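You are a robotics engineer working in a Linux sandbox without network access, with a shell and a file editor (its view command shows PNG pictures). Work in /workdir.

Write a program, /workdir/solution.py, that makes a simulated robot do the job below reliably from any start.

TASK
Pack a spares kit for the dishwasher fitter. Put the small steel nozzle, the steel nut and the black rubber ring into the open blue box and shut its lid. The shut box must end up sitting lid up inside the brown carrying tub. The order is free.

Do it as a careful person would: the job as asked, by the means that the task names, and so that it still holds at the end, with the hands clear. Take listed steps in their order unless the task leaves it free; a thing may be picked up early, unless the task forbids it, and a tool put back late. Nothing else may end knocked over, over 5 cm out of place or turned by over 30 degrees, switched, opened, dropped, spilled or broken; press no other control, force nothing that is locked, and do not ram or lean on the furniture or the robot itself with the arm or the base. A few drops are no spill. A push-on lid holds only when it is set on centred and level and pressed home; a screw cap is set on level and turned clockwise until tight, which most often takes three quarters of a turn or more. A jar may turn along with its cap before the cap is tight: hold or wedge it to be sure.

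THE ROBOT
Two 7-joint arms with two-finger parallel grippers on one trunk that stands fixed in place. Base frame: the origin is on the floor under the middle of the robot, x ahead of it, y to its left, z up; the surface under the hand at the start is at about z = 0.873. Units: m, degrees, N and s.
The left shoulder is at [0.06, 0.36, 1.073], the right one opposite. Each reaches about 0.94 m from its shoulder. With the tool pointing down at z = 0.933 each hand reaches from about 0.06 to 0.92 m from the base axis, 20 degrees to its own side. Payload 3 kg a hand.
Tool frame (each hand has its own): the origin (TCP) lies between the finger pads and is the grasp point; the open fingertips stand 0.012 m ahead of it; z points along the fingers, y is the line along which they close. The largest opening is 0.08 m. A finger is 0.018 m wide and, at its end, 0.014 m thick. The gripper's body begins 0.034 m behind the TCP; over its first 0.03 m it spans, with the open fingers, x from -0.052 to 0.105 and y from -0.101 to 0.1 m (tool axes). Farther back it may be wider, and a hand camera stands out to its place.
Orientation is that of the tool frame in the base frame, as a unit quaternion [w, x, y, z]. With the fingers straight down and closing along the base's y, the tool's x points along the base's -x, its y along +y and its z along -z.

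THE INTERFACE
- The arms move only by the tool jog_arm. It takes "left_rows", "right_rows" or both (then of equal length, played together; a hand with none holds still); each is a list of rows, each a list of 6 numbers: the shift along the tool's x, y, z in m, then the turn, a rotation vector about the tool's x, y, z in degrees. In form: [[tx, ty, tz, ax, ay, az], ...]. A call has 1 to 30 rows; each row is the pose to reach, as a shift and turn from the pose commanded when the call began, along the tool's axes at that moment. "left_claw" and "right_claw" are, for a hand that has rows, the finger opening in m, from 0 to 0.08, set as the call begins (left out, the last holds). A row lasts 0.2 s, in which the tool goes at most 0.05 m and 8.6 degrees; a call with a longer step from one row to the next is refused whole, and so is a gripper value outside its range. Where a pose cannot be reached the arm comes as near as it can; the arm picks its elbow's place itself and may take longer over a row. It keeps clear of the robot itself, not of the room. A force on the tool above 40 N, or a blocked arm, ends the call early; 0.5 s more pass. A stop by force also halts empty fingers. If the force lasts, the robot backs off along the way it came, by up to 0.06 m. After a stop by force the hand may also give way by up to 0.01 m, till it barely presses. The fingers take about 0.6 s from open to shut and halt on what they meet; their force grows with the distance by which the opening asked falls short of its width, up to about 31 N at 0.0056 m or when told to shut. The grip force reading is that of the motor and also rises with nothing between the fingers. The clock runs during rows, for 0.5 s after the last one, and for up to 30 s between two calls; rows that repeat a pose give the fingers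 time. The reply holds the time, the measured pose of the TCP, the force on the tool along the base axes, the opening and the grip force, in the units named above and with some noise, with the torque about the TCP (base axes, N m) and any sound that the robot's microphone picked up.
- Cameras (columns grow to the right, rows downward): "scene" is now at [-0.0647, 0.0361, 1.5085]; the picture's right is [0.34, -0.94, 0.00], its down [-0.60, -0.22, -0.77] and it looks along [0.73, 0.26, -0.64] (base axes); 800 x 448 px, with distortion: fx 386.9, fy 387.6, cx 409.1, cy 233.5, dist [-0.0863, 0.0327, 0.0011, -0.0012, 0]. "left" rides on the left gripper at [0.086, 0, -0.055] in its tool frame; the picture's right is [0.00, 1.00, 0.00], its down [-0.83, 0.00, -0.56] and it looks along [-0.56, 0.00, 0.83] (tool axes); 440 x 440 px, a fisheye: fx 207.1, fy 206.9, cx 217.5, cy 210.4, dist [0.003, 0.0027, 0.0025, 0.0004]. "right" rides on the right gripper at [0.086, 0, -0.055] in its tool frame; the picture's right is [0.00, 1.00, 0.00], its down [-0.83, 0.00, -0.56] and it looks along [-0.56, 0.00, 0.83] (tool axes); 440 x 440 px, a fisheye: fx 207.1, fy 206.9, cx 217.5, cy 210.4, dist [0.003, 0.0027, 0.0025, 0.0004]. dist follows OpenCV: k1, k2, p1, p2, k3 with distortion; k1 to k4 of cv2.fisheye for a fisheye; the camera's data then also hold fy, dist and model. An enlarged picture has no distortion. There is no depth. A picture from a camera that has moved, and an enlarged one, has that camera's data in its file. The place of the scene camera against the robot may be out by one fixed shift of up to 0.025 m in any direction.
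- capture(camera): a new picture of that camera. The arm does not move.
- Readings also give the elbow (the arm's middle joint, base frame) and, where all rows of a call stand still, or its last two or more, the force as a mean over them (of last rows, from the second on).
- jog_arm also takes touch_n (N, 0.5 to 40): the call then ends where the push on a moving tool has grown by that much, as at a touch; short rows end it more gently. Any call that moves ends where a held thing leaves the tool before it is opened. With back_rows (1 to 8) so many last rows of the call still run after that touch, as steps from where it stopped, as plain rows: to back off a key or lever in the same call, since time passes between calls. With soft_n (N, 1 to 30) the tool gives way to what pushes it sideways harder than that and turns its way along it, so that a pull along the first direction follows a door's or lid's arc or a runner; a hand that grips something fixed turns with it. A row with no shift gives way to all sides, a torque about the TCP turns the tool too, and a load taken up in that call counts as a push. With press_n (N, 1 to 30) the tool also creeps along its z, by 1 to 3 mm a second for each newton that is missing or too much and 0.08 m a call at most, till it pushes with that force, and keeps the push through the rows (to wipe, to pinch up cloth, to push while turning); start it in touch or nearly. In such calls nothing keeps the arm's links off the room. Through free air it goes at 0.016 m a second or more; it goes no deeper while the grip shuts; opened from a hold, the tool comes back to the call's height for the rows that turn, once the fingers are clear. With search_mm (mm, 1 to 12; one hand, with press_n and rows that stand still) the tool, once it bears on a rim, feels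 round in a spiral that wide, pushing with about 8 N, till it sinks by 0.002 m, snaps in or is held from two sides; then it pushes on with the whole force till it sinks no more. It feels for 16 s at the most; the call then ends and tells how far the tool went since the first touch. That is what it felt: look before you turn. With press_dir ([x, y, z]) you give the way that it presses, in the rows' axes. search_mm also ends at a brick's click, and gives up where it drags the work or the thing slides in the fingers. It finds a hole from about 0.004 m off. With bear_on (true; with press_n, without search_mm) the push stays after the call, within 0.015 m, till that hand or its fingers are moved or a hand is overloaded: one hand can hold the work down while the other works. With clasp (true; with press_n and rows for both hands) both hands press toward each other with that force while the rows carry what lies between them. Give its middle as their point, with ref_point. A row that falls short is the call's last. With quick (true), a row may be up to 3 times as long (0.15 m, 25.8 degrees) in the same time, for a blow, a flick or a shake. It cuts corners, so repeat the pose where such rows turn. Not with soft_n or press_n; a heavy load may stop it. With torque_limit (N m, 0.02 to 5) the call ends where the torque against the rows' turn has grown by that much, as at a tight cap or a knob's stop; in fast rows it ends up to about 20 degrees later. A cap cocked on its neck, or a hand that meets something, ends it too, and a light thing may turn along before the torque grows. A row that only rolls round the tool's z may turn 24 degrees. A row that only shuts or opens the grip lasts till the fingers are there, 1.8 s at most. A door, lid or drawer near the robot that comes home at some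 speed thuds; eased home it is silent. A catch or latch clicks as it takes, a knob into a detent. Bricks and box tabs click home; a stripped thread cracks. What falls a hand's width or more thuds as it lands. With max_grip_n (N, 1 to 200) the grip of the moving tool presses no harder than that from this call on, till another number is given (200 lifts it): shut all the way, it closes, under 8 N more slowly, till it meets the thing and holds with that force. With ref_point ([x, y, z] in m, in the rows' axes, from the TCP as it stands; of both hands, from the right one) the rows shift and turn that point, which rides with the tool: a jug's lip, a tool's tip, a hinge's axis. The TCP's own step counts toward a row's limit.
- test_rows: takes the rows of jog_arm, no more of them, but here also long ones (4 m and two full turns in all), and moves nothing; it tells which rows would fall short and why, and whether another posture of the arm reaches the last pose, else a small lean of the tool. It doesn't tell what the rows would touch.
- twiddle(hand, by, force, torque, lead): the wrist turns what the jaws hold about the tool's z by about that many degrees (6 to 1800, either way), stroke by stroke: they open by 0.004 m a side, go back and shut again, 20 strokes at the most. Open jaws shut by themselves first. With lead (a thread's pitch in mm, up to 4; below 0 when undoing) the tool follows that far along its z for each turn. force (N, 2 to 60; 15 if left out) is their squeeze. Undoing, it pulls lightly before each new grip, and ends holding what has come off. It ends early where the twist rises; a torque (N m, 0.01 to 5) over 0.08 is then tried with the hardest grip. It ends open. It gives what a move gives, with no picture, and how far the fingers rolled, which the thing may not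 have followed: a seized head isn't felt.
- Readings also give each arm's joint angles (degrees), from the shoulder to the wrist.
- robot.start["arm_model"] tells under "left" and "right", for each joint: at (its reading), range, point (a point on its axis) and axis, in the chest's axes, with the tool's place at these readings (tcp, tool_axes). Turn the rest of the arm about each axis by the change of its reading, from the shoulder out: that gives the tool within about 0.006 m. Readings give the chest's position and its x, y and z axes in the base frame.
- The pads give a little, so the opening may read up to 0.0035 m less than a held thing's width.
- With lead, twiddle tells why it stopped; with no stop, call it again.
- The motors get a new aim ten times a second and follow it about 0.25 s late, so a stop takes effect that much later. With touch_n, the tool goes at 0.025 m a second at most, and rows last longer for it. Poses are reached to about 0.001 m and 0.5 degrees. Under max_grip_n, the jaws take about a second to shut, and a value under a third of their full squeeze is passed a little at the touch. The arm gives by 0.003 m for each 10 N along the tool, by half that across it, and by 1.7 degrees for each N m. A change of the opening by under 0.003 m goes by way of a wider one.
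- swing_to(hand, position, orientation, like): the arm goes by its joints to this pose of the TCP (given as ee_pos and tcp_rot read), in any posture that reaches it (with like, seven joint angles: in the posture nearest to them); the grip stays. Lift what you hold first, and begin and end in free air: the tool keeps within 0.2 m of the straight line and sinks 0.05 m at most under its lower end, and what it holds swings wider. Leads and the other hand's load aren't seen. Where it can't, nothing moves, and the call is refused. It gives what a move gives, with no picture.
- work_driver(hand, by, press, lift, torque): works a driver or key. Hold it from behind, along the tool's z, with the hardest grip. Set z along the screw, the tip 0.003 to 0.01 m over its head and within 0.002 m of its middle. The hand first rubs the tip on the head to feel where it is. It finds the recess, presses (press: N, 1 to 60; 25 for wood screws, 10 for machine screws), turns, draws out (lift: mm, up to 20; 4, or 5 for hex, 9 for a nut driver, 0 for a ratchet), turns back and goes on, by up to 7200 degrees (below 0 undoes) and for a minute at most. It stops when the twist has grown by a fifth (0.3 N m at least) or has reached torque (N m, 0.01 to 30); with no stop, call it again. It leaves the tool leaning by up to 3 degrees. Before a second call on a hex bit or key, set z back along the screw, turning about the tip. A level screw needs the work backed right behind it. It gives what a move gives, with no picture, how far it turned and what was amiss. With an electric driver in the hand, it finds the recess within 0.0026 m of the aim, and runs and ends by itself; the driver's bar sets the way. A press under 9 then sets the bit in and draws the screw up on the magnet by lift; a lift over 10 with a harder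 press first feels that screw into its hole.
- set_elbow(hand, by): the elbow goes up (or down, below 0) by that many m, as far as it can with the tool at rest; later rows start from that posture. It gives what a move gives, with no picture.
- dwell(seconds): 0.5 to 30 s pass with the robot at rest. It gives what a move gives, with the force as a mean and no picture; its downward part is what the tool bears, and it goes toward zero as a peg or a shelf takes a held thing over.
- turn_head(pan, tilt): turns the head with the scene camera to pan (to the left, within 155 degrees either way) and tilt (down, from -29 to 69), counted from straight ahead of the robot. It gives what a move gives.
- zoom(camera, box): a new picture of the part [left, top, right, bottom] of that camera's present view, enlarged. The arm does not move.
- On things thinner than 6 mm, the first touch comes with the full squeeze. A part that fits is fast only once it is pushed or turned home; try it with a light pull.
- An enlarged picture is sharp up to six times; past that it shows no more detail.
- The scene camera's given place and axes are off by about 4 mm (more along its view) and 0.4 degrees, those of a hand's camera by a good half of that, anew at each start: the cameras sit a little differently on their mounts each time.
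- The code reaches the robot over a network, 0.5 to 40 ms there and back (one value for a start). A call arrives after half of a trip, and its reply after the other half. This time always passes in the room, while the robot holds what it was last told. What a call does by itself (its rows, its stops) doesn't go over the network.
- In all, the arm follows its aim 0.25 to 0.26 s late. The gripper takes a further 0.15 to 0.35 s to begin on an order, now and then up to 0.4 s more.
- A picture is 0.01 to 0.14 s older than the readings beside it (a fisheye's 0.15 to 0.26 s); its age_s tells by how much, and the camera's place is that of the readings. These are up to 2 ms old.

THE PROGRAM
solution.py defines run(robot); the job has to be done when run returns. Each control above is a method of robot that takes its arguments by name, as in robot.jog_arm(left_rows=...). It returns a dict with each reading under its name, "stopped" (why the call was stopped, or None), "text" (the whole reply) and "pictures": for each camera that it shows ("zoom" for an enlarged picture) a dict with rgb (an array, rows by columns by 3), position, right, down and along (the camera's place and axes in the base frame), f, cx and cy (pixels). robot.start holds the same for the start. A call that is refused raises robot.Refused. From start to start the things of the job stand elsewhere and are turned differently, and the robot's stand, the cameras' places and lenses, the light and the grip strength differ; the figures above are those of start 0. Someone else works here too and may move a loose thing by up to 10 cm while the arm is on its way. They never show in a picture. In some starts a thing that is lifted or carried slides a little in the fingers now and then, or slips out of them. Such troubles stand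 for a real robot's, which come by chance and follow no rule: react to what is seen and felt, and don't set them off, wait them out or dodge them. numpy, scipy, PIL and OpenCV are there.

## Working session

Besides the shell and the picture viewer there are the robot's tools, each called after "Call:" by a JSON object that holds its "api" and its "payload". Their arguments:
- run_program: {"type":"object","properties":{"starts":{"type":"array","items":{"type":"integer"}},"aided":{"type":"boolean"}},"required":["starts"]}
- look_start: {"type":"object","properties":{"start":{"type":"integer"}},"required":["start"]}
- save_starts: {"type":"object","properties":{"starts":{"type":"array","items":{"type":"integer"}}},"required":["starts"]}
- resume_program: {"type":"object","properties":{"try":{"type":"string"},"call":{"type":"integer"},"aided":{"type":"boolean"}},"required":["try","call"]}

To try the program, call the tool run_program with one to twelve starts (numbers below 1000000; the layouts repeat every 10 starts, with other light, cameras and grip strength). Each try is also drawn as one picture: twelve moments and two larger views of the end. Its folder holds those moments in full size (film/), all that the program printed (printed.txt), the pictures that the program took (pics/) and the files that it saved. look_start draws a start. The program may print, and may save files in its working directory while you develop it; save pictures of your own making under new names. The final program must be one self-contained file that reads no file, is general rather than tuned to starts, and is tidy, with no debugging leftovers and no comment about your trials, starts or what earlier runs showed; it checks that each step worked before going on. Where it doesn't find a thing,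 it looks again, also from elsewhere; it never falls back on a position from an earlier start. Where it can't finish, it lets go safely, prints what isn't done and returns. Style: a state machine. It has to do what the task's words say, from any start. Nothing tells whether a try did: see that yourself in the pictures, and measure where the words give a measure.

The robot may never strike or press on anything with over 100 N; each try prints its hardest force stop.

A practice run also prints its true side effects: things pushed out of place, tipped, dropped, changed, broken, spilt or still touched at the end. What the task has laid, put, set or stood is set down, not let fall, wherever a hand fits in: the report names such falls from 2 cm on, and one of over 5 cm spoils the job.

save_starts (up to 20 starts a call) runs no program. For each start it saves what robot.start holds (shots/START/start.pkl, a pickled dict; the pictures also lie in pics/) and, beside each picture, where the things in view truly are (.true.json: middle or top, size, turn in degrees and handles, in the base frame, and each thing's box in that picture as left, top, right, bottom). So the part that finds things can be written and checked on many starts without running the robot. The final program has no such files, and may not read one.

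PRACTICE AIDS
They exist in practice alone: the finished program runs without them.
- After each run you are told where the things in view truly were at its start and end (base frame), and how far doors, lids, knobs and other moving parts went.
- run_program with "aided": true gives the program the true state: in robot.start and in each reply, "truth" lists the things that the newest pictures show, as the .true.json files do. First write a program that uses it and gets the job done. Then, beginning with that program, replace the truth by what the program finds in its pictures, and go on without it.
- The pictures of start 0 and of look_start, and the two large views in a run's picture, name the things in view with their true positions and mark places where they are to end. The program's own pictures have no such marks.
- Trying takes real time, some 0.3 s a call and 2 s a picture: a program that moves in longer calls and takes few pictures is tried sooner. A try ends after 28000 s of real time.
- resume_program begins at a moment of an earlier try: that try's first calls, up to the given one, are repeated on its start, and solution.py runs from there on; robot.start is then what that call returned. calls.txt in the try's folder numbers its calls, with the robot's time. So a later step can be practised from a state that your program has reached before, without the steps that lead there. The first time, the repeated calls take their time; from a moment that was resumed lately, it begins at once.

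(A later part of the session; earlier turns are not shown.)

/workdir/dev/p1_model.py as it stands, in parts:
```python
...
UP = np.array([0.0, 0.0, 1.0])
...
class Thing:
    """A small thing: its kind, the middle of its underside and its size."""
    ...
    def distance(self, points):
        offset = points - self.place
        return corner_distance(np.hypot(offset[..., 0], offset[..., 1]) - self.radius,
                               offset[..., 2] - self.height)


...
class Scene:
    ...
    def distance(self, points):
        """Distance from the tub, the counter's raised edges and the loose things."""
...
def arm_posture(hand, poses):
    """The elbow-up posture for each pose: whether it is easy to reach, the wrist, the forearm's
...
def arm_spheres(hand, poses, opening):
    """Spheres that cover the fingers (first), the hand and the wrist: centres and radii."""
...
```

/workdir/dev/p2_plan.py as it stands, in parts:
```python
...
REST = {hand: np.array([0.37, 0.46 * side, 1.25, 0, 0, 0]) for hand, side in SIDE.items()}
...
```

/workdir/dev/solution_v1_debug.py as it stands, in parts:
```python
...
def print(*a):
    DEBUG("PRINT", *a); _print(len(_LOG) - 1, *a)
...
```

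View /workdir/pics/room.png

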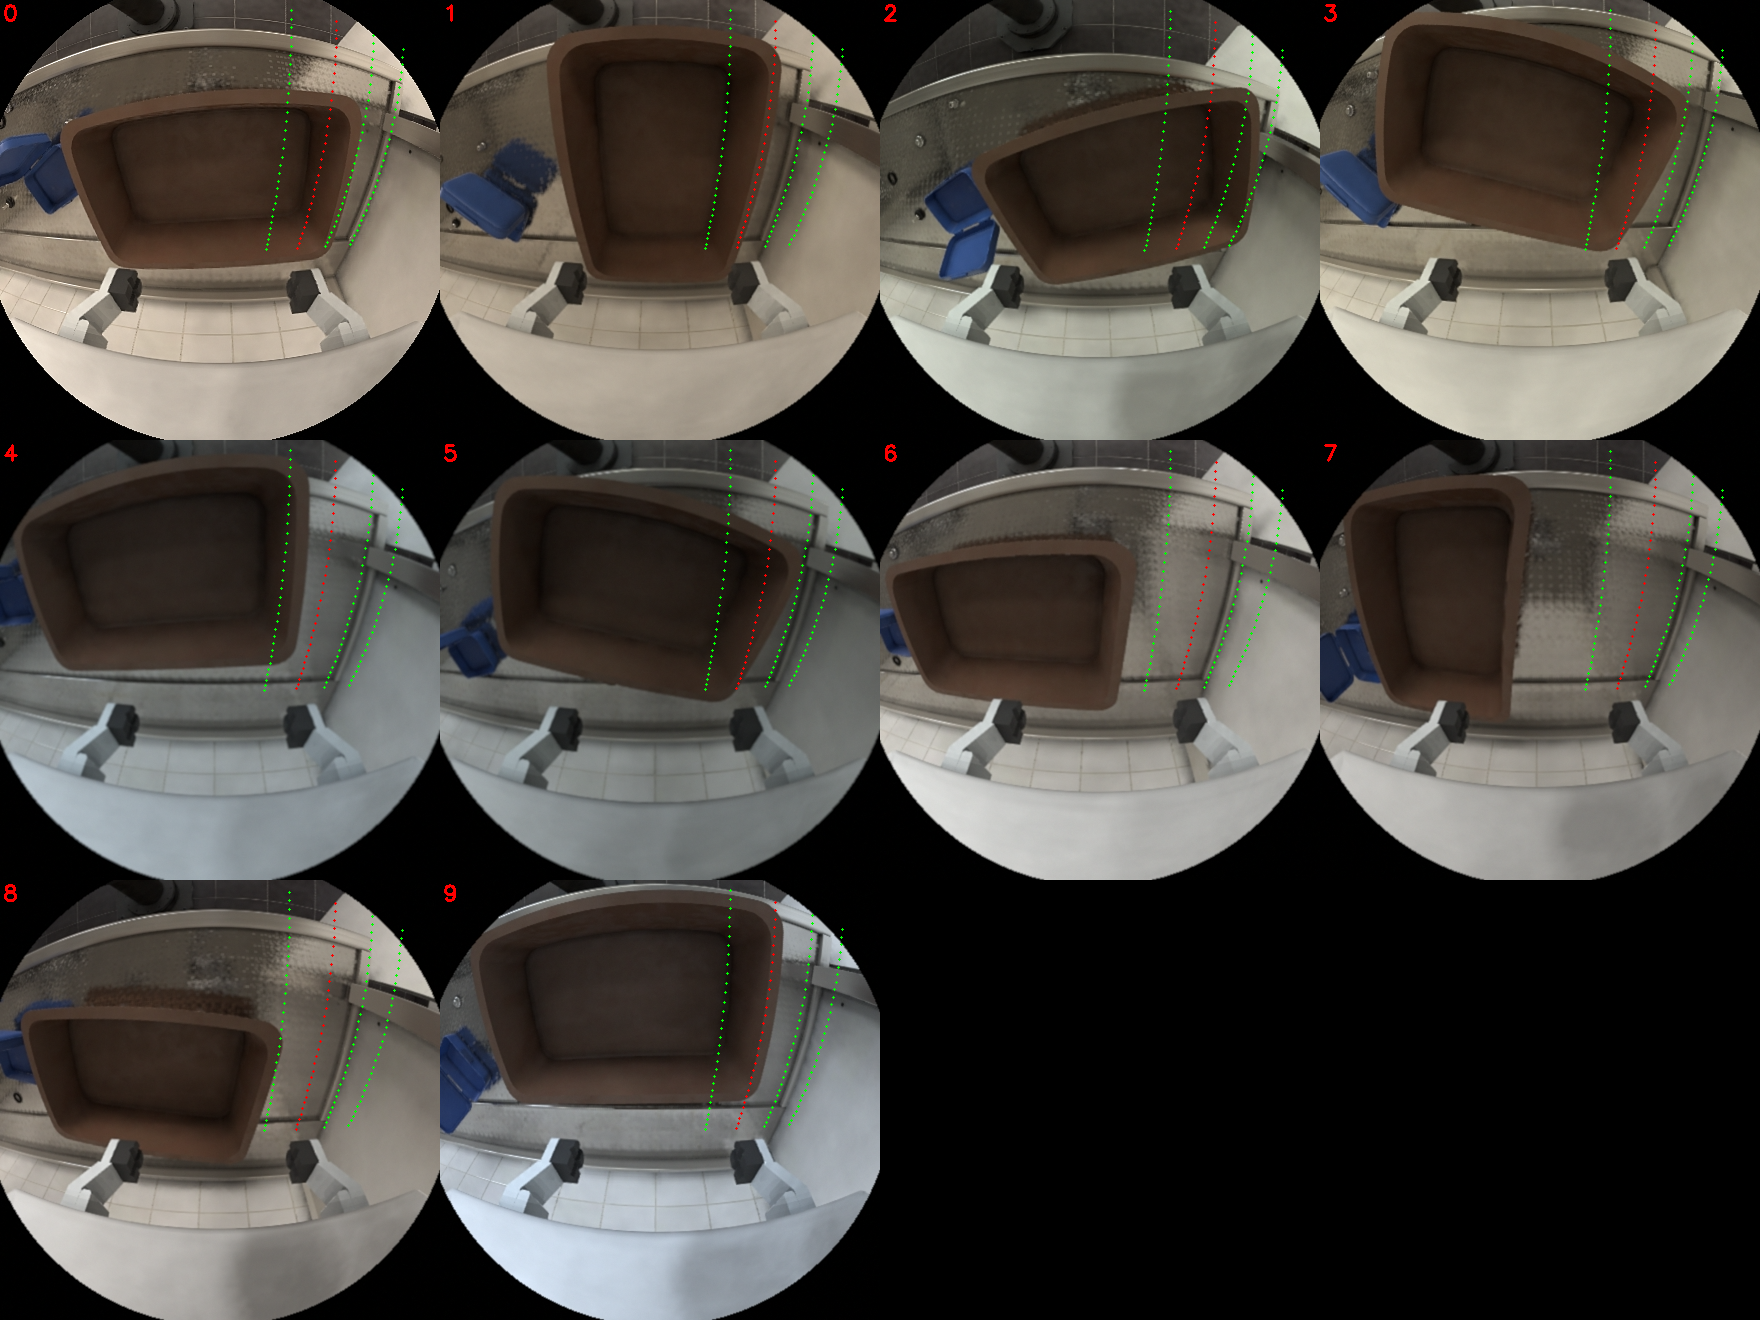

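```bash
cd /workdir/dev; cat > t_a.py <<'P'
from t_mc import *
p=np.array([[0.4875,0.2733,1.0623,176,8.8,24.3]])
c,r=arm_spheres('right',p,0.003); c2,r2=arm_spheres('left',REST['left'][None],0.03)
d=np.linalg.norm(c[0][:,None]-c2[0][None],axis=2)-r[:,None]-r2[None]; i,j=np.unravel_index(d.argmin(),d.shape); print(d.min(),c[0][i],c2[0][j])
for R in (0.12,): print((Thing('x',REST['left'][:3]-0.02*UP,R,0.5).distance(c[0])-r).min())
print(arm_posture('left',np.array([[0.28,0.55,1.25,0,0,0]])))
P
python t_a.py; grep -c "out of reach" ../runs/0*/trace.txt | grep -v ":0"
```

```text
0.010477057626499586 [0.40734287 0.30685959 1.24243492] [0.38  0.369 1.296]
-0.03889893293757298
(array([ True]), array([[0.21339958, 0.49248145, 1.457     ]]), array([[0.75508139, 0.65211575, 0.06780229]]), array([[ 0.65361987, -0.75682301,  0.        ]]))
../runs/017_start23/trace.txt:1
../runs/017_start24/trace.txt:1
../runs/017_start26/trace.txt:2
../runs/024_start24/trace.txt:8
```

```bash
cd /workdir; ls; ls dev; cat dev/build.sh; wc -l dev/p*.py; cat dev/p1_model.py
```

```text
dev
pics
runs
shots
solution.py
start0
arms0.py
build.sh
data.py
dbg.py
e1.py
e2.py
e3.py
e4.py
e5.py
ed.py
f_a.py
lib0.py
logpics.py
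mont.py
p1_model.py
p1_model_aided.py
p2_plan.py
p2_plan_aided.py
p3_see.py
p4_job.py
p4_job0.py
p4_job1.py
proj0.py
solution_v1_debug.py
summ.py
t_a.py
t_blob.py
t_blob2.py
t_blob3.py
t_d1.py
t_d2.py
t_d3.py
t_drop.py
t_f1.py
t_fall.py
t_l.py
t_l2.py
t_lip.py
t_mc.py
t_model.py
t_plan.py
t_room.py
t_see0.py
t_see1.py
t_see2.py
t_see3.py
t_see4.py
t_see5.py
t_see6.py
t_see7.py
t_see8.py
t_st.py
t_tub2.py
t_tub3.py
t_tubcheck.py
util.py
v1
x1.py
x2.py
x3.py
x_common.py
#!/bin/bash
cd /workdir/dev
python - "$@" <<'P'
import sys,re
s="\n\n".join(open(f).read().strip("\n")+"\n" for f in ("p1_model.py","p2_plan.py","p3_see.py","p4_job.py"))
if "final" in sys.argv:
    s=re.sub(r"^ *DEBUG\(.*\n","",s,flags=re.M)
else:
    s+=open("dbg.py").read()
    for f in sys.argv[1:]: s+="\n"+open(f).read()
open("/workdir/solution.py","w").write(s)
compile(s,"solution.py","exec")
P
   312 dev/p1_model.py
   255 dev/p1_model_aided.py
   422 dev/p2_plan.py
   374 dev/p2_plan_aided.py
   286 dev/p3_see.py
   566 dev/p4_job.py
   145 dev/p4_job0.py
    89 dev/p4_job1.py
    13 dev/proj0.py
  2462 total
"""Pack a nozzle, a nut and a rubber ring into the blue box, stand it in the brown tub and shut it.

The shut box is wider than the jaws open, so the box travels open, held by one wall, and its lid
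is shut in the tub. The file holds, in this order: a model of the things and the arms, a planner on
that model, the finding of things in the hand cameras' pictures, the arms' moves, and the state
machine that does the job.

A pose of a hand is [x, y, z, yaw, roll, pitch] (m, degrees); all angles zero is fingers down,
closing along the base's y. A stance of the box or the tub is [x, y, z of its foot, yaw], with the
long side along its own x and the box's hinge toward its own +y.
"""
from contextlib import suppress
from dataclasses import dataclass, field, replace
from itertools import islice, product

import cv2
import numpy as np
from scipy import ndimage, optimize
from scipy.spatial.transform import Rotation

# ---------------------------------------------------------------------------------------------
# The things and the arms
# ---------------------------------------------------------------------------------------------

COUNTER_Z = 0.873
LIP_HEIGHT, LIP_WIDTH, LIP_TO_RAIL = 0.014, 0.036, 0.463  # the raised edges, front and back
TUB_RIM, TUB_HEIGHT, TUB_FLOOR = (0.25, 0.17, 0.04), 0.13, 0.005  # rim: half sides, corner radius
TUB_FLANGE, TUB_TAPER = 0.018, 0.17
BOX_RIM, BOX_HEIGHT, BOX_FLOOR = (0.105, 0.069, 0.025), 0.043, 0.004
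BOX_WALL, BOX_TAPER = 0.003, 0.14
HINGE_Y, HINGE_Z = 0.071, 0.044
LID_LENGTH, LID_DEPTH, LID_OPEN = 0.14, 0.023, 105.0
RIB, RIB_LENGTH = np.array([0, -0.0725, 0.05]), 0.07  # along the front of the shut lid
SHUT_HEIGHT = 0.075  # of the latched box, where the fingers meet its lid
PARTS = ("ring", "nut", "nozzle")
SIZES = {"ring": (0.026, 0.009), "nut": (0.015, 0.017), "nozzle": (0.012, 0.024),
         "foot": (0.022, 0.043)}  # radius and height; the levelling foot is not in the kit
FALLEN_SIZE = (0.017, 0.028)  # of the nut or the nozzle, however it lies

SIDE = {"left": 1, "right": -1}
SHOULDER = {"left": np.array([0.06, 0.36, 1.073]), "right": np.array([0.06, -0.36, 1.073])}
UPPER_ARM, FOREARM, FOREARM_KINK = 0.3266, 0.3928, np.radians(12.1)
WRIST_OFFSET, TOOL_LENGTH, FINGERTIP = 0.088, 0.207, 0.012
WRIST_REACH = (0.235, 0.711)  # nearer a joint's limit the arm swings its elbow out of the model
LAST_JOINT_RANGE = (-178.0, 88.0)
UP = np.array([0.0, 0.0, 1.0])
FINGERS_DOWN = np.diag([-1.0, 1.0, -1.0])
CAMERA_PLACE, CAMERA_AXIS = np.array([0.086, 0, -0.055]), np.array([-0.56, 0, 0.83])  # tool frame

# Spheres [x, y, z, radius] in the tool frame. The radii include a safety margin.
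FINGER_SPHERES = np.array([[-0.003, 0.007, 0.005, 0.011], [0.003, 0.007, 0.005, 0.011],
                           [0, 0.008, -0.005, 0.012], [0, 0.016, -0.017, 0.013],
                           [0, 0.018, -0.028, 0.013]])
HAND_SPHERES = np.array(
    [[0, y, -0.058, 0.028] for y in np.linspace(-0.08, 0.08, 9)]
    + [[x, y, -0.046, 0.016] for x in (-0.01, 0.01) for y in (-0.091, 0.091)]
    + [[0, y, -0.087, 0.037] for y in np.linspace(-0.074, 0.074, 6)]
    + [[-0.038, y, z, 0.025] for y in (-0.015, 0.015) for z in (-0.068, -0.095)]
    + [[0.094, 0, -0.067, 0.03], [0.06, 0, -0.09, 0.02], [0, 0, -0.13, 0.056], [0, 0, -0.2, 0.06],
       [0, -0.068, -0.128, 0.04], [0, 0.068, -0.12, 0.036]])


def unit(v):
    return v / (np.linalg.norm(v, axis=-1, keepdims=True) + 1e-12)


def dot(a, b):
    return np.sum(a * b, axis=-1, keepdims=True)


def wrap(degrees):
    return (degrees + 180.0) % 360.0 - 180.0


def tool_axes(poses):
    """The tool's x, y and z axes as the columns of a matrix, for one pose or many."""
    return Rotation.from_euler("ZXY", poses[..., 3:], degrees=True).as_matrix() @ FINGERS_DOWN


def backed_off(poses, distance):
    """The poses drawn back along the fingers."""
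    moved = np.array(poses, float)
    moved[..., :3] -= distance * tool_axes(moved)[..., 2]
    return moved


def raised(poses, height):
    return poses + np.array([0, 0, height, 0, 0, 0])


def bearing(hand, points):
    """The direction from the shoulder to the points, seen from above."""
    offset = points[..., :3] - SHOULDER[hand]
    return np.degrees(np.arctan2(offset[..., 1], offset[..., 0]))


def to_world(stance, points):
    cos, sin = np.cos(np.radians(stance[..., 3])), np.sin(np.radians(stance[..., 3]))
    x, y, z = np.moveaxis(np.asarray(points, float), -1, 0)
    return np.stack([stance[..., 0] + cos * x - sin * y, stance[..., 1] + sin * x + cos * y,
                     stance[..., 2] + z], axis=-1)


def to_local(stance, points):
    cos, sin = np.cos(np.radians(stance[..., 3])), np.sin(np.radians(stance[..., 3]))
    x, y, z = np.moveaxis(points - stance[..., :3], -1, 0)
    return np.stack([cos * x + sin * y, cos * y - sin * x, z], axis=-1)


def pose_at(stance, local_pose):
    """A hand's pose in the base frame, from its pose against the box."""
    angles = local_pose[..., 3:] + stance[..., 3:] * [1, 0, 0]
    return np.concatenate([to_world(stance, local_pose[..., :3]), angles], axis=-1)


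def pose_against(stance, pose):
    """A hand's pose against the box, from its pose in the base frame."""
    angles = pose[..., 3:] - stance[..., 3:] * [1, 0, 0]
    return np.concatenate([to_local(stance, pose[..., :3]), angles], axis=-1)


def stance_under(poses, local_pose):
    """The stance of the box that hands in these poses hold with the given grip."""
    yaw = poses[..., 3:4] - local_pose[..., 3:4]
    offset = to_world(np.concatenate([0 * poses[..., :3], yaw], axis=-1), local_pose[..., :3])
    return np.concatenate([poses[..., :3] - offset, yaw], axis=-1)


def outline(rim, inset, z, spacing):
    """Evenly spaced points round a rounded rectangle, at the height z."""
    half_x, half_y, radius = rim
    angle = np.radians([90 * corner + a for corner in range(4) for a in range(0, 91, 15)])
    centre = np.repeat([[1, 1], [-1, 1], [-1, -1], [1, -1]], 7, axis=0) * [half_x - radius,
                                                                           half_y - radius]
    path = centre + (radius - inset) * np.column_stack([np.cos(angle), np.sin(angle)])
    path = np.vstack([path, path[0]])
    run = np.r_[0, np.cumsum(np.linalg.norm(np.diff(path, axis=0), axis=1))]
    at = np.linspace(0, run[-1], int(run[-1] / spacing), endpoint=False)
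    return np.column_stack([np.interp(at, run, path[:, 0]), np.interp(at, run, path[:, 1]),
                            np.full(len(at), z)])


def swung(points, angle):
    """Points of the shut lid, in the box's frame, swung open about the hinge."""
    cos, sin = np.cos(np.radians(angle)), np.sin(np.radians(angle))
    x, y, z = np.moveaxis(np.asarray(points, float) - [0, HINGE_Y, HINGE_Z], -1, 0)
    return np.stack([x, HINGE_Y + cos * y + sin * z, HINGE_Z - sin * y + cos * z], axis=-1)


def box_points(lid, spacing):
    """Points along the foot, the rim and the lid's two edges, in the box's frame."""
    body = [outline(BOX_RIM, BOX_TAPER * BOX_HEIGHT, 0, spacing),
            outline(BOX_RIM, 0, BOX_HEIGHT, spacing)]
    cover = [outline(BOX_RIM, 0, HINGE_Z, spacing),
             outline(BOX_RIM, 0.004, HINGE_Z + LID_DEPTH, spacing)]
    return np.vstack(body), swung(np.vstack(cover), lid)


def rim_distance(rim, points):
    """How far the points lie outside a rounded rectangle, seen from above."""
    half_x, half_y, radius = rim
    return corner_distance(np.abs(points[..., 0]) - half_x + radius,
                           np.abs(points[..., 1]) - half_y + radius) - radius


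def corner_distance(a, b):
    """Signed distance from the region where both a and b are below zero."""
    return np.hypot(np.maximum(a, 0), np.maximum(b, 0)) + np.minimum(np.maximum(a, b), 0)


def box_distance(points, lid):
    """Distance from the box's walls and lid, for points in the box's frame."""
    above = points[..., 2] - BOX_HEIGHT
    out = rim_distance(BOX_RIM, points) - BOX_TAPER * np.minimum(above, 0)
    walls = corner_distance(np.maximum(out, -BOX_WALL - out), above)
    shut = swung(points, -lid)
    off_plane = np.abs(shut[..., 2] - HINGE_Z - LID_DEPTH / 2) - LID_DEPTH / 2
    return np.minimum(walls, corner_distance(rim_distance(BOX_RIM, shut) - 0.003, off_plane))


def inside_tub(tub, points):
    """Whether the points lie over the tub's floor."""
    return rim_distance(TUB_RIM, to_local(tub, points[..., :3])) < -TUB_FLANGE - TUB_TAPER * TUB_HEIGHT


def tub_distance(points):
    """Distance from the tub's walls, for points in the tub's frame."""
    above = points[..., 2] - TUB_HEIGHT
    out = rim_distance(TUB_RIM, points)
    return corner_distance(np.maximum(out, TUB_TAPER * np.minimum(above, 0) - TUB_FLANGE - out),
                           above)


@dataclass(eq=False)
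class Thing:
    """A small thing: its kind, the middle of its underside and its size."""
    kind: str
    place: np.ndarray
    radius: float
    height: float
    upright: bool = True

    def distance(self, points):
        offset = points - self.place
        return corner_distance(np.hypot(offset[..., 0], offset[..., 1]) - self.radius,
                               offset[..., 2] - self.height)


@dataclass
class Scene:
    """What is known of the counter. The places of packed things are in the box's frame."""
    lip_x: float
    tub: np.ndarray
    box: np.ndarray
    lid: float = LID_OPEN
    loose: list = field(default_factory=list)
    packed: list = field(default_factory=list)

    @property
    def parts(self):
        """The parts that are still to be packed."""
        return [thing for thing in self.loose if thing.kind in PARTS]

    def lacks(self, kinds):
        """Those of the kinds whose place isn't known."""
        return set(kinds) - {thing.kind for thing in self.loose + self.packed}

    def without(self, kind):
        return replace(self, loose=[thing for thing in self.loose if thing.kind != kind],
                       packed=[thing for thing in self.packed if thing.kind != kind])

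    def with_loose(self, thing):
        rest = self.without(thing.kind)
        return replace(rest, loose=rest.loose + [thing])

    def with_packed(self, thing):
        rest = self.without(thing.kind)
        place = to_local(self.box, thing.place) * [1, 1, 0] + BOX_FLOOR * UP
        return replace(rest, packed=rest.packed + [replace(thing, place=place)])

    def with_box_reversed(self):
        """The scene with the box turned half round; shut, it looks the same either way."""
        return replace(self, box=np.r_[self.box[:3], wrap(self.box[3] + 180)])

    def in_tub(self, points):
        return inside_tub(self.tub, points)

    def in_box(self, points):
        return rim_distance(BOX_RIM, to_local(self.box, points[..., :3])) < -BOX_WALL

    def level(self, point):
        """The height of the surface under a point."""
        if self.in_box(point):
            return self.box[2] + BOX_FLOOR
        return COUNTER_Z + TUB_FLOOR * self.in_tub(point)

    def distance(self, points):
        """Distance from the tub, the counter's raised edges and the loose things."""
        off_counter = np.minimum(points[..., 0] - self.lip_x,
                                 self.lip_x + LIP_TO_RAIL - points[..., 0])
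        nearest = np.minimum(tub_distance(to_local(self.tub, points)),
                             corner_distance(off_counter, points[..., 2] - COUNTER_Z - LIP_HEIGHT))
        for thing in self.loose:
            nearest = np.minimum(nearest, thing.distance(points))
        return nearest

    def in_sight(self, eye, points, margin):
        """Whether the lines from the eye to the points pass the box and the tub by the margin."""
        rays = (eye - points) / (eye - points)[:, 2:]
        line = points + np.arange(0.01, 0.2, 1.4 * margin)[:, None, None] * rays
        gaps = np.minimum(tub_distance(to_local(self.tub, line)),
                          box_distance(to_local(self.box, line), self.lid))
        return gaps.min(axis=0) > margin


def arm_posture(hand, poses):
    """The elbow-up posture for each pose: whether it is easy to reach, the wrist, the forearm's
    direction and the axis of the wrist's bend."""
    axes = tool_axes(poses)
    along = axes[:, :, 2]
    head = poses[:, :3] - TOOL_LENGTH * along
    forearm = unit(head - SHOULDER[hand])
    for _ in range(4):
        outward = unit(forearm - dot(forearm, along) * along)
        wrist = head - WRIST_OFFSET * outward
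        reach = np.linalg.norm(wrist - SHOULDER[hand], axis=1, keepdims=True)
        line = (wrist - SHOULDER[hand]) / reach
        cosine = (FOREARM ** 2 + reach ** 2 - UPPER_ARM ** 2) / (2 * FOREARM * reach)
        dip = np.arccos(np.clip(cosine, -1, 1)) + FOREARM_KINK
        forearm = line * np.cos(dip) - unit(UP - dot(UP, line) * line) * np.sin(dip)
    twist = np.degrees(np.arctan2(-dot(outward, axes[:, :, 1]), -dot(outward, axes[:, :, 0])))[:, 0]
    turned = poses[:, 3] - bearing(hand, poses)
    last_joint = SIDE[hand] * (turned + wrap(twist - turned))
    easy = ((WRIST_REACH[0] < reach[:, 0]) & (reach[:, 0] < WRIST_REACH[1])
            & (LAST_JOINT_RANGE[0] < last_joint) & (last_joint < LAST_JOINT_RANGE[1])
            & (dot(forearm, along)[:, 0] < np.cos(np.radians(18))) & (dot(outward, line)[:, 0] > 0))
    return easy, wrist, forearm, SIDE[hand] * np.cross(along, outward)


def arm_spheres(hand, poses, opening):
    """Spheres that cover the fingers (first), the hand and the wrist: centres and radii."""
    finger = FINGER_SPHERES + [0, opening / 2, 0, 0]
    rigid = np.vstack([finger, finger * [1, -1, 1, 1], HAND_SPHERES])
    centres = poses[:, None, :3] + rigid[:, :3] @ tool_axes(poses).transpose(0, 2, 1)
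    _, wrist, forearm, inward = arm_posture(hand, poses)
    links = [wrist, wrist + 0.04 * inward, wrist + 0.08 * inward,
             wrist + 0.08 * inward - 0.08 * forearm, wrist + 0.05 * inward - 0.16 * forearm,
             wrist - 0.22 * forearm]
    return (np.concatenate([centres, np.stack(links, axis=1)], axis=1),
            np.r_[rigid[:, 3], 0.063, 0.063, 0.063, 0.055, 0.065, 0.075])
```

```bash
cd /workdir; cat dev/p2_plan.py
```

```text
# ---------------------------------------------------------------------------------------------
# Planning
# ---------------------------------------------------------------------------------------------

STANDOFF = 0.06  # a hand stops this far from its goal, looks, and goes on by touch
FREE_Z = COUNTER_Z + 0.225  # above this height the fingers pass over everything
TRAVEL_HEIGHTS = COUNTER_Z + np.array([0.08, 0.11, 0.15, 0.19, 0.225, 0.26])
REST = {hand: np.array([0.37, 0.46 * side, 1.25, 0, 0, 0]) for hand, side in SIDE.items()}
WALL_OPENING, WALL_DEPTH, WALL_ROLL = 0.03, 0.013, 8.5
JAW_SLACK, WIDEST_OPENING = 0.018, 0.08
PITCHES = (0, 12, -12, 24, -24)


@dataclass
class Load:
    """What goes along with a hand: its opening, and a part or the box if it holds one."""
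    opening: float
    part: Thing = None
    box_grip: np.ndarray = None

    @property
    def kind(self):
        return self.part.kind if self.part else "box"


@dataclass
class Transfer:
    """A planned move of a part or of the box: the hand's pose where it takes and where it leaves it."""
    hand: str
    take: np.ndarray
    leave: np.ndarray
    load: Load
    cost: float


def clearance(scene, hand, poses, load):
    """The gap between the arm with its load and all else, for each pose; -1 if out of reach."""
    gaps = np.full(len(poses), -1.0)
    easy = arm_posture(hand, poses)[0] if len(poses) else np.zeros(0, bool)
    if not easy.any():
        return gaps
    poses = poses[easy]
    centres, radii = arm_spheres(hand, poses, load.opening)
    fingers = 2 * len(FINGER_SPHERES)
    gap = np.min(centres[:, fingers:, 2] - radii[fingers:], axis=1) - COUNTER_Z - TUB_FLOOR
    if load.part:
        centres = np.concatenate([centres, poses[:, None, :3]], axis=1)
        radii = np.r_[radii, load.part.radius + 0.003]
    box = scene.box if load.box_grip is None else stance_under(poses, load.box_grip)[:, None]
    local = to_local(box, centres)
    nearest = np.minimum(scene.distance(centres), box_distance(local, scene.lid))
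    for thing in scene.packed:
        nearest = np.minimum(nearest, thing.distance(local))
    gap = np.minimum(gap, np.min(nearest - radii, axis=1))
    if load.box_grip is not None:
        gap = np.minimum(gap, box_clearance(scene, box[:, 0]))
    gaps[easy] = gap
    return gaps


def box_clearance(scene, stances):
    """The gap between the box in each of these stances and all else."""
    hull = np.vstack(box_points(scene.lid, 0.02))
    gap = np.min(scene.distance(to_world(stances[:, None], hull)), axis=1)
    for thing in scene.loose:
        local = to_local(stances, thing.place + thing.height * UP)
        gap = np.minimum(gap, corner_distance(rim_distance(BOX_RIM, local) - thing.radius,
                                              -local[:, 2]))
    return gap - 0.01


def approach_clearance(scene, hand, poses, load):
    """The least gap on the straight way from the standoff to each pose."""
    gaps = clearance(scene, hand, poses, load)
    for distance in (STANDOFF, STANDOFF / 2):
        free = gaps > 0
        if free.any():
            gaps[free] = np.minimum(gaps[free], clearance(scene, hand,
                                                          backed_off(poses[free], distance), load))
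    return gaps


def in_steps(way, shift, turn):
    """The way cut into steps no longer than the shift and the turn, without its first pose."""
    steps = []
    for a, b in zip(way, way[1:]):
        size = max(np.linalg.norm(b[:3] - a[:3]) / shift, np.linalg.norm(b[3:] - a[3:]) / turn)
        steps.extend(np.linspace(a, b, int(np.ceil(size)) + 1)[1:])
    return np.array(steps or [way[-1]])


def is_free(scene, hand, way, load, least=0.0):
    return clearance(scene, hand, in_steps(way, 0.012, 5.0), load).min() > least


def climb(scene, hand, pose, height, load, least):
    """A pose at the height that the hand gets to on a free straight line, or None."""
    if pose[2] >= height:
        return pose
    homeward = unit((SHOULDER[hand] - pose[:3]) * [1, 1, 0])
    for direction in (UP, -tool_axes(pose)[:, 2], UP + 0.5 * homeward, UP + 1.2 * homeward):
        top = pose + np.r_[direction * (height - pose[2]) / direction[2], 0, 0, 0]
        if is_free(scene, hand, [pose, top], load, least):
            return top
    return None


def route(scene, hand, start, goal, load):
    """A free way up, across and down from the start to the goal, or None. A load goes as low
    as it can, so that it hasn't far to fall; an empty hand goes over everything."""
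    if min(start[2], goal[2]) >= FREE_Z:
        return [start, goal]
    ends = clearance(scene, hand, np.array([start, goal]), load)
    if ends[1] <= 0:
        return None
    least = min(0.006, 0.8 * ends[1], max(ends[0] - 0.002, -0.01))
    loaded = load.part is not None or load.box_grip is not None
    heights = TRAVEL_HEIGHTS if loaded else sorted(TRAVEL_HEIGHTS, key=lambda z: abs(z - FREE_Z))
    across = np.r_[np.cross(UP, unit((goal - start)[:3] * [1, 1, 0])), 0, 0, 0]
    for height in heights:
        first = climb(scene, hand, start, height, load, least)
        last = climb(scene, hand, goal, height, load, least)
        if first is None or last is None:
            continue
        for detour in (0, 0.07, -0.07, 0.14, -0.14):
            way = [first, (first + last) / 2 + detour * across, last]
            if is_free(scene, hand, way, load, least):
                return [start, *way, goal]
    return None


def can_come_to(scene, hand, pose, load):
    return route(scene, hand, REST[hand], backed_off(pose, STANDOFF), load) is not None


def with_whole_turns(poses):
    """The poses, each also with its yaw a whole turn more and less: the wrist may allow only one."""
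    poses = poses.copy()
    poses[:, 3] = wrap(poses[:, 3])
    return np.concatenate([poses + [0, 0, 0, turn, 0, 0] for turn in (0, 360, -360)])


def awkwardness(hand, poses, gaps):
    """A cost for small gaps, a leaning hand, a twisted wrist and a stretched arm."""
    twist = SIDE[hand] * (poses[:, 3] - bearing(hand, poses)) + 30
    reach = np.linalg.norm(arm_posture(hand, poses)[1] - SHOULDER[hand], axis=1)
    return (200 * np.maximum(0.01 - gaps, 0) + np.abs(poses[:, 5]) / 25 + (twist / 180) ** 2
            + 20 * np.maximum(reach - 0.68, 0))


def best_of(hand, poses, gaps, count, extra=0.0):
    """The cheapest free poses, as pairs of cost and pose."""
    free = gaps > 0
    if not free.any():
        return []
    costs = awkwardness(hand, poses[free], gaps[free]) + np.broadcast_to(extra, len(gaps))[free]
    return [(costs[i], poses[free][i]) for i in np.argsort(costs)[:count]]


def part_opening(part):
    return 2 * part.radius + JAW_SLACK


def pinch_height(pitch):
    """How high the TCP stands when the fingertips are just clear of a surface."""
    pitch = np.radians(np.abs(pitch))
    return FINGERTIP * np.cos(pitch) + 0.009 * np.sin(pitch) + 0.0015


def part_grips(scene, hand, part):
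    """The best poses in which to pinch a loose part, a little off its middle if it lies against
    something."""
    spots = np.array([[x, 0, pinch_height(pitch), 0, 0, pitch]
                      for x in (0, 0.005, -0.005) for pitch in PITCHES])
    poses = np.vstack([pose_at(np.r_[part.place, yaw], spots) for yaw in range(-240, 241, 15)])
    gaps = approach_clearance(scene.without(part.kind), hand, poses, Load(part_opening(part)))
    return best_of(hand, poses, gaps, 12, 600 * np.linalg.norm(poses[:, :2] - part.place[:2], axis=1))


def part_drops(scene, hand, part, pitch):
    """The best poses in which to set a part down in the box. The ends are filled first, which
    leaves room for the fingers with the last part."""
    spots = np.array([[x, y, BOX_FLOOR + pinch_height(pitch), yaw + flip, 0, pitch]
                      for x in np.linspace(-0.06, 0.06, 13) for y in (-0.034, -0.022, -0.01, 0.004, 0.018)
                      for yaw in (-50, -25, 0, 25, 50) for flip in (90, 270)])
    misfit = 25 * (0.06 - np.abs(spots[:, 0])) + 20 * np.abs(spots[:, 1] + 0.01)
    poses = with_whole_turns(pose_at(scene.box, spots))
    gaps = approach_clearance(scene.without(part.kind), hand, poses, Load(2 * part.radius, part))
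    return best_of(hand, poses, gaps, 12, np.tile(misfit, 3))


def plan_packing(scene, part):
    """The best way for either hand to put the part into the box where it stands, or None."""
    options = []
    load = Load(2 * part.radius, part)
    for hand in SIDE:
        grips = part_grips(scene, hand, part)
        drops = {pitch: part_drops(scene, hand, part, pitch) for pitch in {g[5] for _, g in grips}}
        options += [Transfer(hand, take, leave, load, a + b + abs(take[3] - leave[3]) / 200)
                    for a, take in grips for b, leave in drops[take[5]]]
    return first_workable(scene.without(part.kind), scene, sorted(options, key=lambda t: t.cost))


def plan_all_packing(scene):
    """The first of a row of moves that pack all parts into the box where it stands, or None.
    The widest part goes first where it can, while the box has most room."""
    for part in sorted(scene.parts, key=lambda part: -part.radius):
        move = plan_packing(scene, part)
        if move is None:
            return None
        after = scene.with_packed(replace(part, place=move.leave[:3]))
        if not after.parts or plan_all_packing(after):
            return move
    return None


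def plan_any_packing(scene):
    return next(filter(None, (plan_packing(scene, part) for part in scene.parts)), None)


def first_workable(scene, scene_before, options):
    """The first transfer whose ways there, across and away are all free."""
    blocked = set()
    for move in islice((m for m in options if not {m.take.tobytes(), m.leave.tobytes()} & blocked), 12):
        empty = Load(move.load.opening)
        grip = move.load.box_grip
        after = scene if grip is None else replace(scene, box=stance_under(move.leave, grip))
        if not can_come_to(scene_before, move.hand, move.take, empty):
            blocked.add(move.take.tobytes())
        elif not can_come_to(after, move.hand, move.leave, empty):
            blocked.add(move.leave.tobytes())
        elif route(scene, move.hand, backed_off(move.take, STANDOFF),
                   backed_off(move.leave, STANDOFF), move.load):
            return move
    return None


def wall_grips():
    """Grips on the front and side walls in the box's frame, rolled to lie flat on the sloping
    wall so that the box hangs level, each with a cost for the twist that it puts on the pads."""
    inset = BOX_WALL / 2 + BOX_TAPER * WALL_DEPTH
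    spots = [(x, inset - BOX_RIM[1], 0, 12 * abs(x)) for x in (0, 0.025, -0.025, 0.05, -0.05)]
    spots += [(side * (BOX_RIM[0] - inset), y, 90 * side, 0.3 + 12 * (0.025 - y))
              for side in (1, -1) for y in (0.025, 0.005, -0.015)]
    grips = [([x, y, BOX_HEIGHT - WALL_DEPTH, yaw + flip, -WALL_ROLL if flip else WALL_ROLL, pitch], cost)
             for (x, y, yaw, cost), flip, pitch in product(spots, (0, 180), PITCHES)]
    return np.array([grip for grip, _ in grips]), np.array([cost for _, cost in grips])


def box_grips(scene, hand):
    """The best grips on the box where it stands: cost, the hand's pose and its pose against the box."""
    grips, costs = wall_grips()
    poses = with_whole_turns(pose_at(scene.box, grips))
    gaps = approach_clearance(scene, hand, poses, Load(WALL_OPENING))
    return [(cost, pose, pose_against(scene.box, pose))
            for cost, pose in best_of(hand, poses, gaps, 40, np.tile(costs, 3))]


def box_drops(scene, hand, grip, stances, costs, count):
    """The best poses in which a hand with this grip sets the box down in one of the stances."""
    poses = with_whole_turns(pose_at(stances, np.tile(grip, (len(stances), 1))))
    gaps = approach_clearance(scene, hand, poses, Load(WALL_OPENING, box_grip=grip))
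    return best_of(hand, poses, gaps, count, np.tile(costs, 3))


def tub_stances(scene):
    """Stances for the box on the tub's floor, with a cost for lying off its middle."""
    spots = np.array(list(product(np.arange(-0.12, 0.121, 0.02), (0, -0.02, 0.02, -0.04, 0.04),
                                  (0, 90, 180, 270))))
    places = to_world(scene.tub, np.column_stack([spots[:, :2], np.full(len(spots), TUB_FLOOR)]))
    stances = np.column_stack([places, scene.tub[3] + spots[:, 2]])
    free = box_clearance(scene, stances) > 0
    return stances[free], 4 * np.linalg.norm(spots[free, :2], axis=1)


def counter_stances(scene):
    """Free stances for the box on the counter, cheapest near the middle with the lid to the back."""
    stances = np.array([[x, y, COUNTER_Z, yaw] for x in scene.lip_x + np.arange(0.1, 0.39, 0.04)
                        for y in np.arange(-0.44, 0.2, 0.04) for yaw in range(-180, 180, 30)])
    stances = stances[~scene.in_tub(stances)]
    stances = stances[box_clearance(scene, stances) > 0.005]
    return stances, (6 * np.linalg.norm(stances[:, :2] - [0.58, -0.05], axis=1)
                     + np.abs(wrap(stances[:, 3] + 90)) / 120)


def plan_box_move(scene, stances, costs, suits, tries):
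    """The best way to carry the box to one of the stances after which the scene suits, or None."""
    options = {}
    for hand in SIDE:
        for a, take, grip in box_grips(scene, hand):
            for b, leave in box_drops(scene, hand, grip, stances, costs, 60):
                x, y, _, yaw = stance_under(leave, grip)
                options.setdefault((round(x, 3), round(y, 3), round(yaw) % 360), []).append(
                    Transfer(hand, take, leave, Load(WALL_OPENING, box_grip=grip),
                             a + b + abs(take[3] - leave[3]) / 200))
    groups = [sorted(group, key=lambda t: t.cost) for group in options.values()]
    unsuited = []
    for group in sorted(groups, key=lambda group: group[0].cost):
        stance = stance_under(group[0].leave, group[0].load.box_grip)
        if any(np.linalg.norm(stance[:2] - other[:2]) < 0.03 and abs(wrap(stance[3] - other[3])) < 5
               for other in unsuited):
            continue
        move = first_workable(scene, scene, group)
        if move and suits(replace(scene, box=stance)):
            return move
        unsuited.append(stance)
        if len(unsuited) == tries:
            break
    return None


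def plan_box_into_tub(scene, tries=10):
    """A way to carry the box into the tub so that the rest of the job can be done there."""
    def suits(after):
        return ((not after.parts or plan_all_packing(after))
                and plan_lid_push(after) and plan_lid_press(after))

    return plan_box_move(scene, *tub_stances(scene), suits, tries)


def plan_next_move(scene):
    """The next transfer of a part or of the box, with as few moves of the box as will do."""
    def shift_until(suits):
        return plan_box_move(scene, *counter_stances(scene), suits, 20)

    if not scene.parts:
        return plan_box_into_tub(scene) or shift_until(lambda after: plan_box_into_tub(after, 3))
    return (plan_all_packing(scene) or plan_box_into_tub(scene) or shift_until(plan_all_packing)
            or plan_any_packing(scene) or shift_until(plan_any_packing))


def plan_lid_swing(scene, arcs, extra, load):
    """A hand and the best of these ways round the hinge, which are given in the box's frame, or
    None. The hand touches the lid from the second pose on, so only the first has to clear it."""
    ways = with_whole_turns(pose_at(scene.box, arcs.reshape(-1, 6))).reshape(-1, *arcs.shape[1:])
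    options = []
    for hand in SIDE:
        gaps = approach_clearance(scene, hand, ways[:, 0], load)
        for poses in ways.swapaxes(0, 1)[3::2]:
            free = gaps > 0
            gaps[free] = np.minimum(gaps[free], clearance(replace(scene, lid=0), hand, poses[free], load))
        costs = awkwardness(hand, ways[:, 0], gaps) + np.tile(extra, 3)
        options += [(costs[i], hand, ways[i]) for i in np.flatnonzero(gaps > 0)]
    for _, hand, way in sorted(options, key=lambda option: option[0])[:8]:
        if can_come_to(scene, hand, way[0], load):
            return hand, way
    return None


def plan_lid_push(scene):
    """A hand and its way for pushing the lid over from behind with shut fingers, or None. The
    push ends well past the angle from which the lid sinks by its own weight."""
    arcs = np.array([[[*swung([x, HINGE_Y - LID_LENGTH + 0.016, HINGE_Z + LID_DEPTH + 0.014], angle),
                       yaw, 0, pitch] for angle in np.linspace(LID_OPEN + 9, LID_OPEN - 50, 8)]
                     for x, yaw, pitch in product((0, 0.05, -0.05), range(0, 360, 30), PITCHES)])
    return plan_lid_swing(scene, arcs, 5 * np.abs(arcs[:, 0, 0]), Load(0))


def plan_lid_lift(scene):
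    """A hand and its way for opening a lid that has fallen shut, or None. The way begins in front
    of the rib; the corners of the fingertips pinch the rib's ends and take it round the hinge."""
    if scene.distance(to_world(scene.box, box_points(LID_OPEN, 0.02)[1])).min() < 0:
        return None
    path = [RIB - [0, 0.02, 0]] + [swung(RIB, angle) for angle in np.linspace(0, LID_OPEN - 4, 9)]
    arcs = []
    for side, lean in product((1, -1), (0, 12, 24)):
        pose = np.array([0, 0, 0, 90 * side, 0, -lean * side])
        corner = tool_axes(pose) @ [-0.006 * side, 0, 0.01]
        arcs.append([np.r_[point - corner, pose[3:]] for point in path])
    return plan_lid_swing(scene, np.array(arcs), np.zeros(len(arcs)), Load(WIDEST_OPENING))


def plan_lid_press(scene):
    """A hand and the pose in which its shut fingers stand just over the shut lid's catch, or None."""
    shut = replace(scene, lid=0)
    spots = np.array([[0, y, SHUT_HEIGHT + pinch_height(pitch), yaw, 0, pitch]
                      for y in (-0.045, -0.03) for yaw in range(0, 360, 30)
                      for pitch in (0, 12, -12)])
    poses = with_whole_turns(pose_at(scene.box, spots))
    best = []
    for hand in SIDE:
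        gaps = approach_clearance(shut, hand, poses, Load(0))
        best += [(cost, hand, pose) for cost, pose in best_of(hand, poses, gaps, 4)]
    for _, hand, pose in sorted(best, key=lambda option: option[0]):
        if can_come_to(shut, hand, pose, Load(0)):
            return hand, pose
    return None


def plan_viewpoint(scene, spots, weights, hand_in_use):
    """The hand and the pose from which its camera looks down on most of the spots, and which of
    them it shows; None if no pose shows any."""
    best, most = None, 0.0
    for hand, side in SIDE.items():
        poses = np.array([[x, side * y, z, side * yaw, 0, 0] for x, y, z, yaw in product(
            np.arange(0.44, 0.81, 0.06), np.arange(-0.2, 0.57, 0.095), (1.24, 1.17), (0, -90))])
        for pose in poses[arm_posture(hand, poses)[0]]:
            eye = pose[:3] + tool_axes(pose) @ CAMERA_PLACE
            rays = unit(spots - eye)
            worth = weights * (-rays[:, 2]) ** 3 * (1.0 if hand == hand_in_use else 0.8)
            shown = ((-rays[:, 2] > np.cos(np.radians(35)))
                     & (rays @ tool_axes(pose) @ CAMERA_AXIS > np.cos(np.radians(48))))
            if worth @ shown > most:
                shown[shown] = scene.in_sight(eye, spots[shown], 0.012)
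                if worth @ shown > most:
                    best, most = (hand, pose, shown), worth @ shown
    return best


def plan_tiles(spots, weights, half):
    """Squares that cover the spots, the worthiest first: the middle of each, and the spots in it.
    Stray spots are left for another viewpoint."""
    near = np.abs(spots[:, None] - spots).max(axis=2) < half
    left = np.ones(len(spots), bool)
    tiles = []
    while left.any():
        inside = near[np.argmax(near @ (weights * left))] & left
        if tiles and inside.sum() < 12:
            break
        tiles.append(((spots[inside].min(axis=0) + spots[inside].max(axis=0)) / 2, inside))
        left &= ~inside
    return tiles
```

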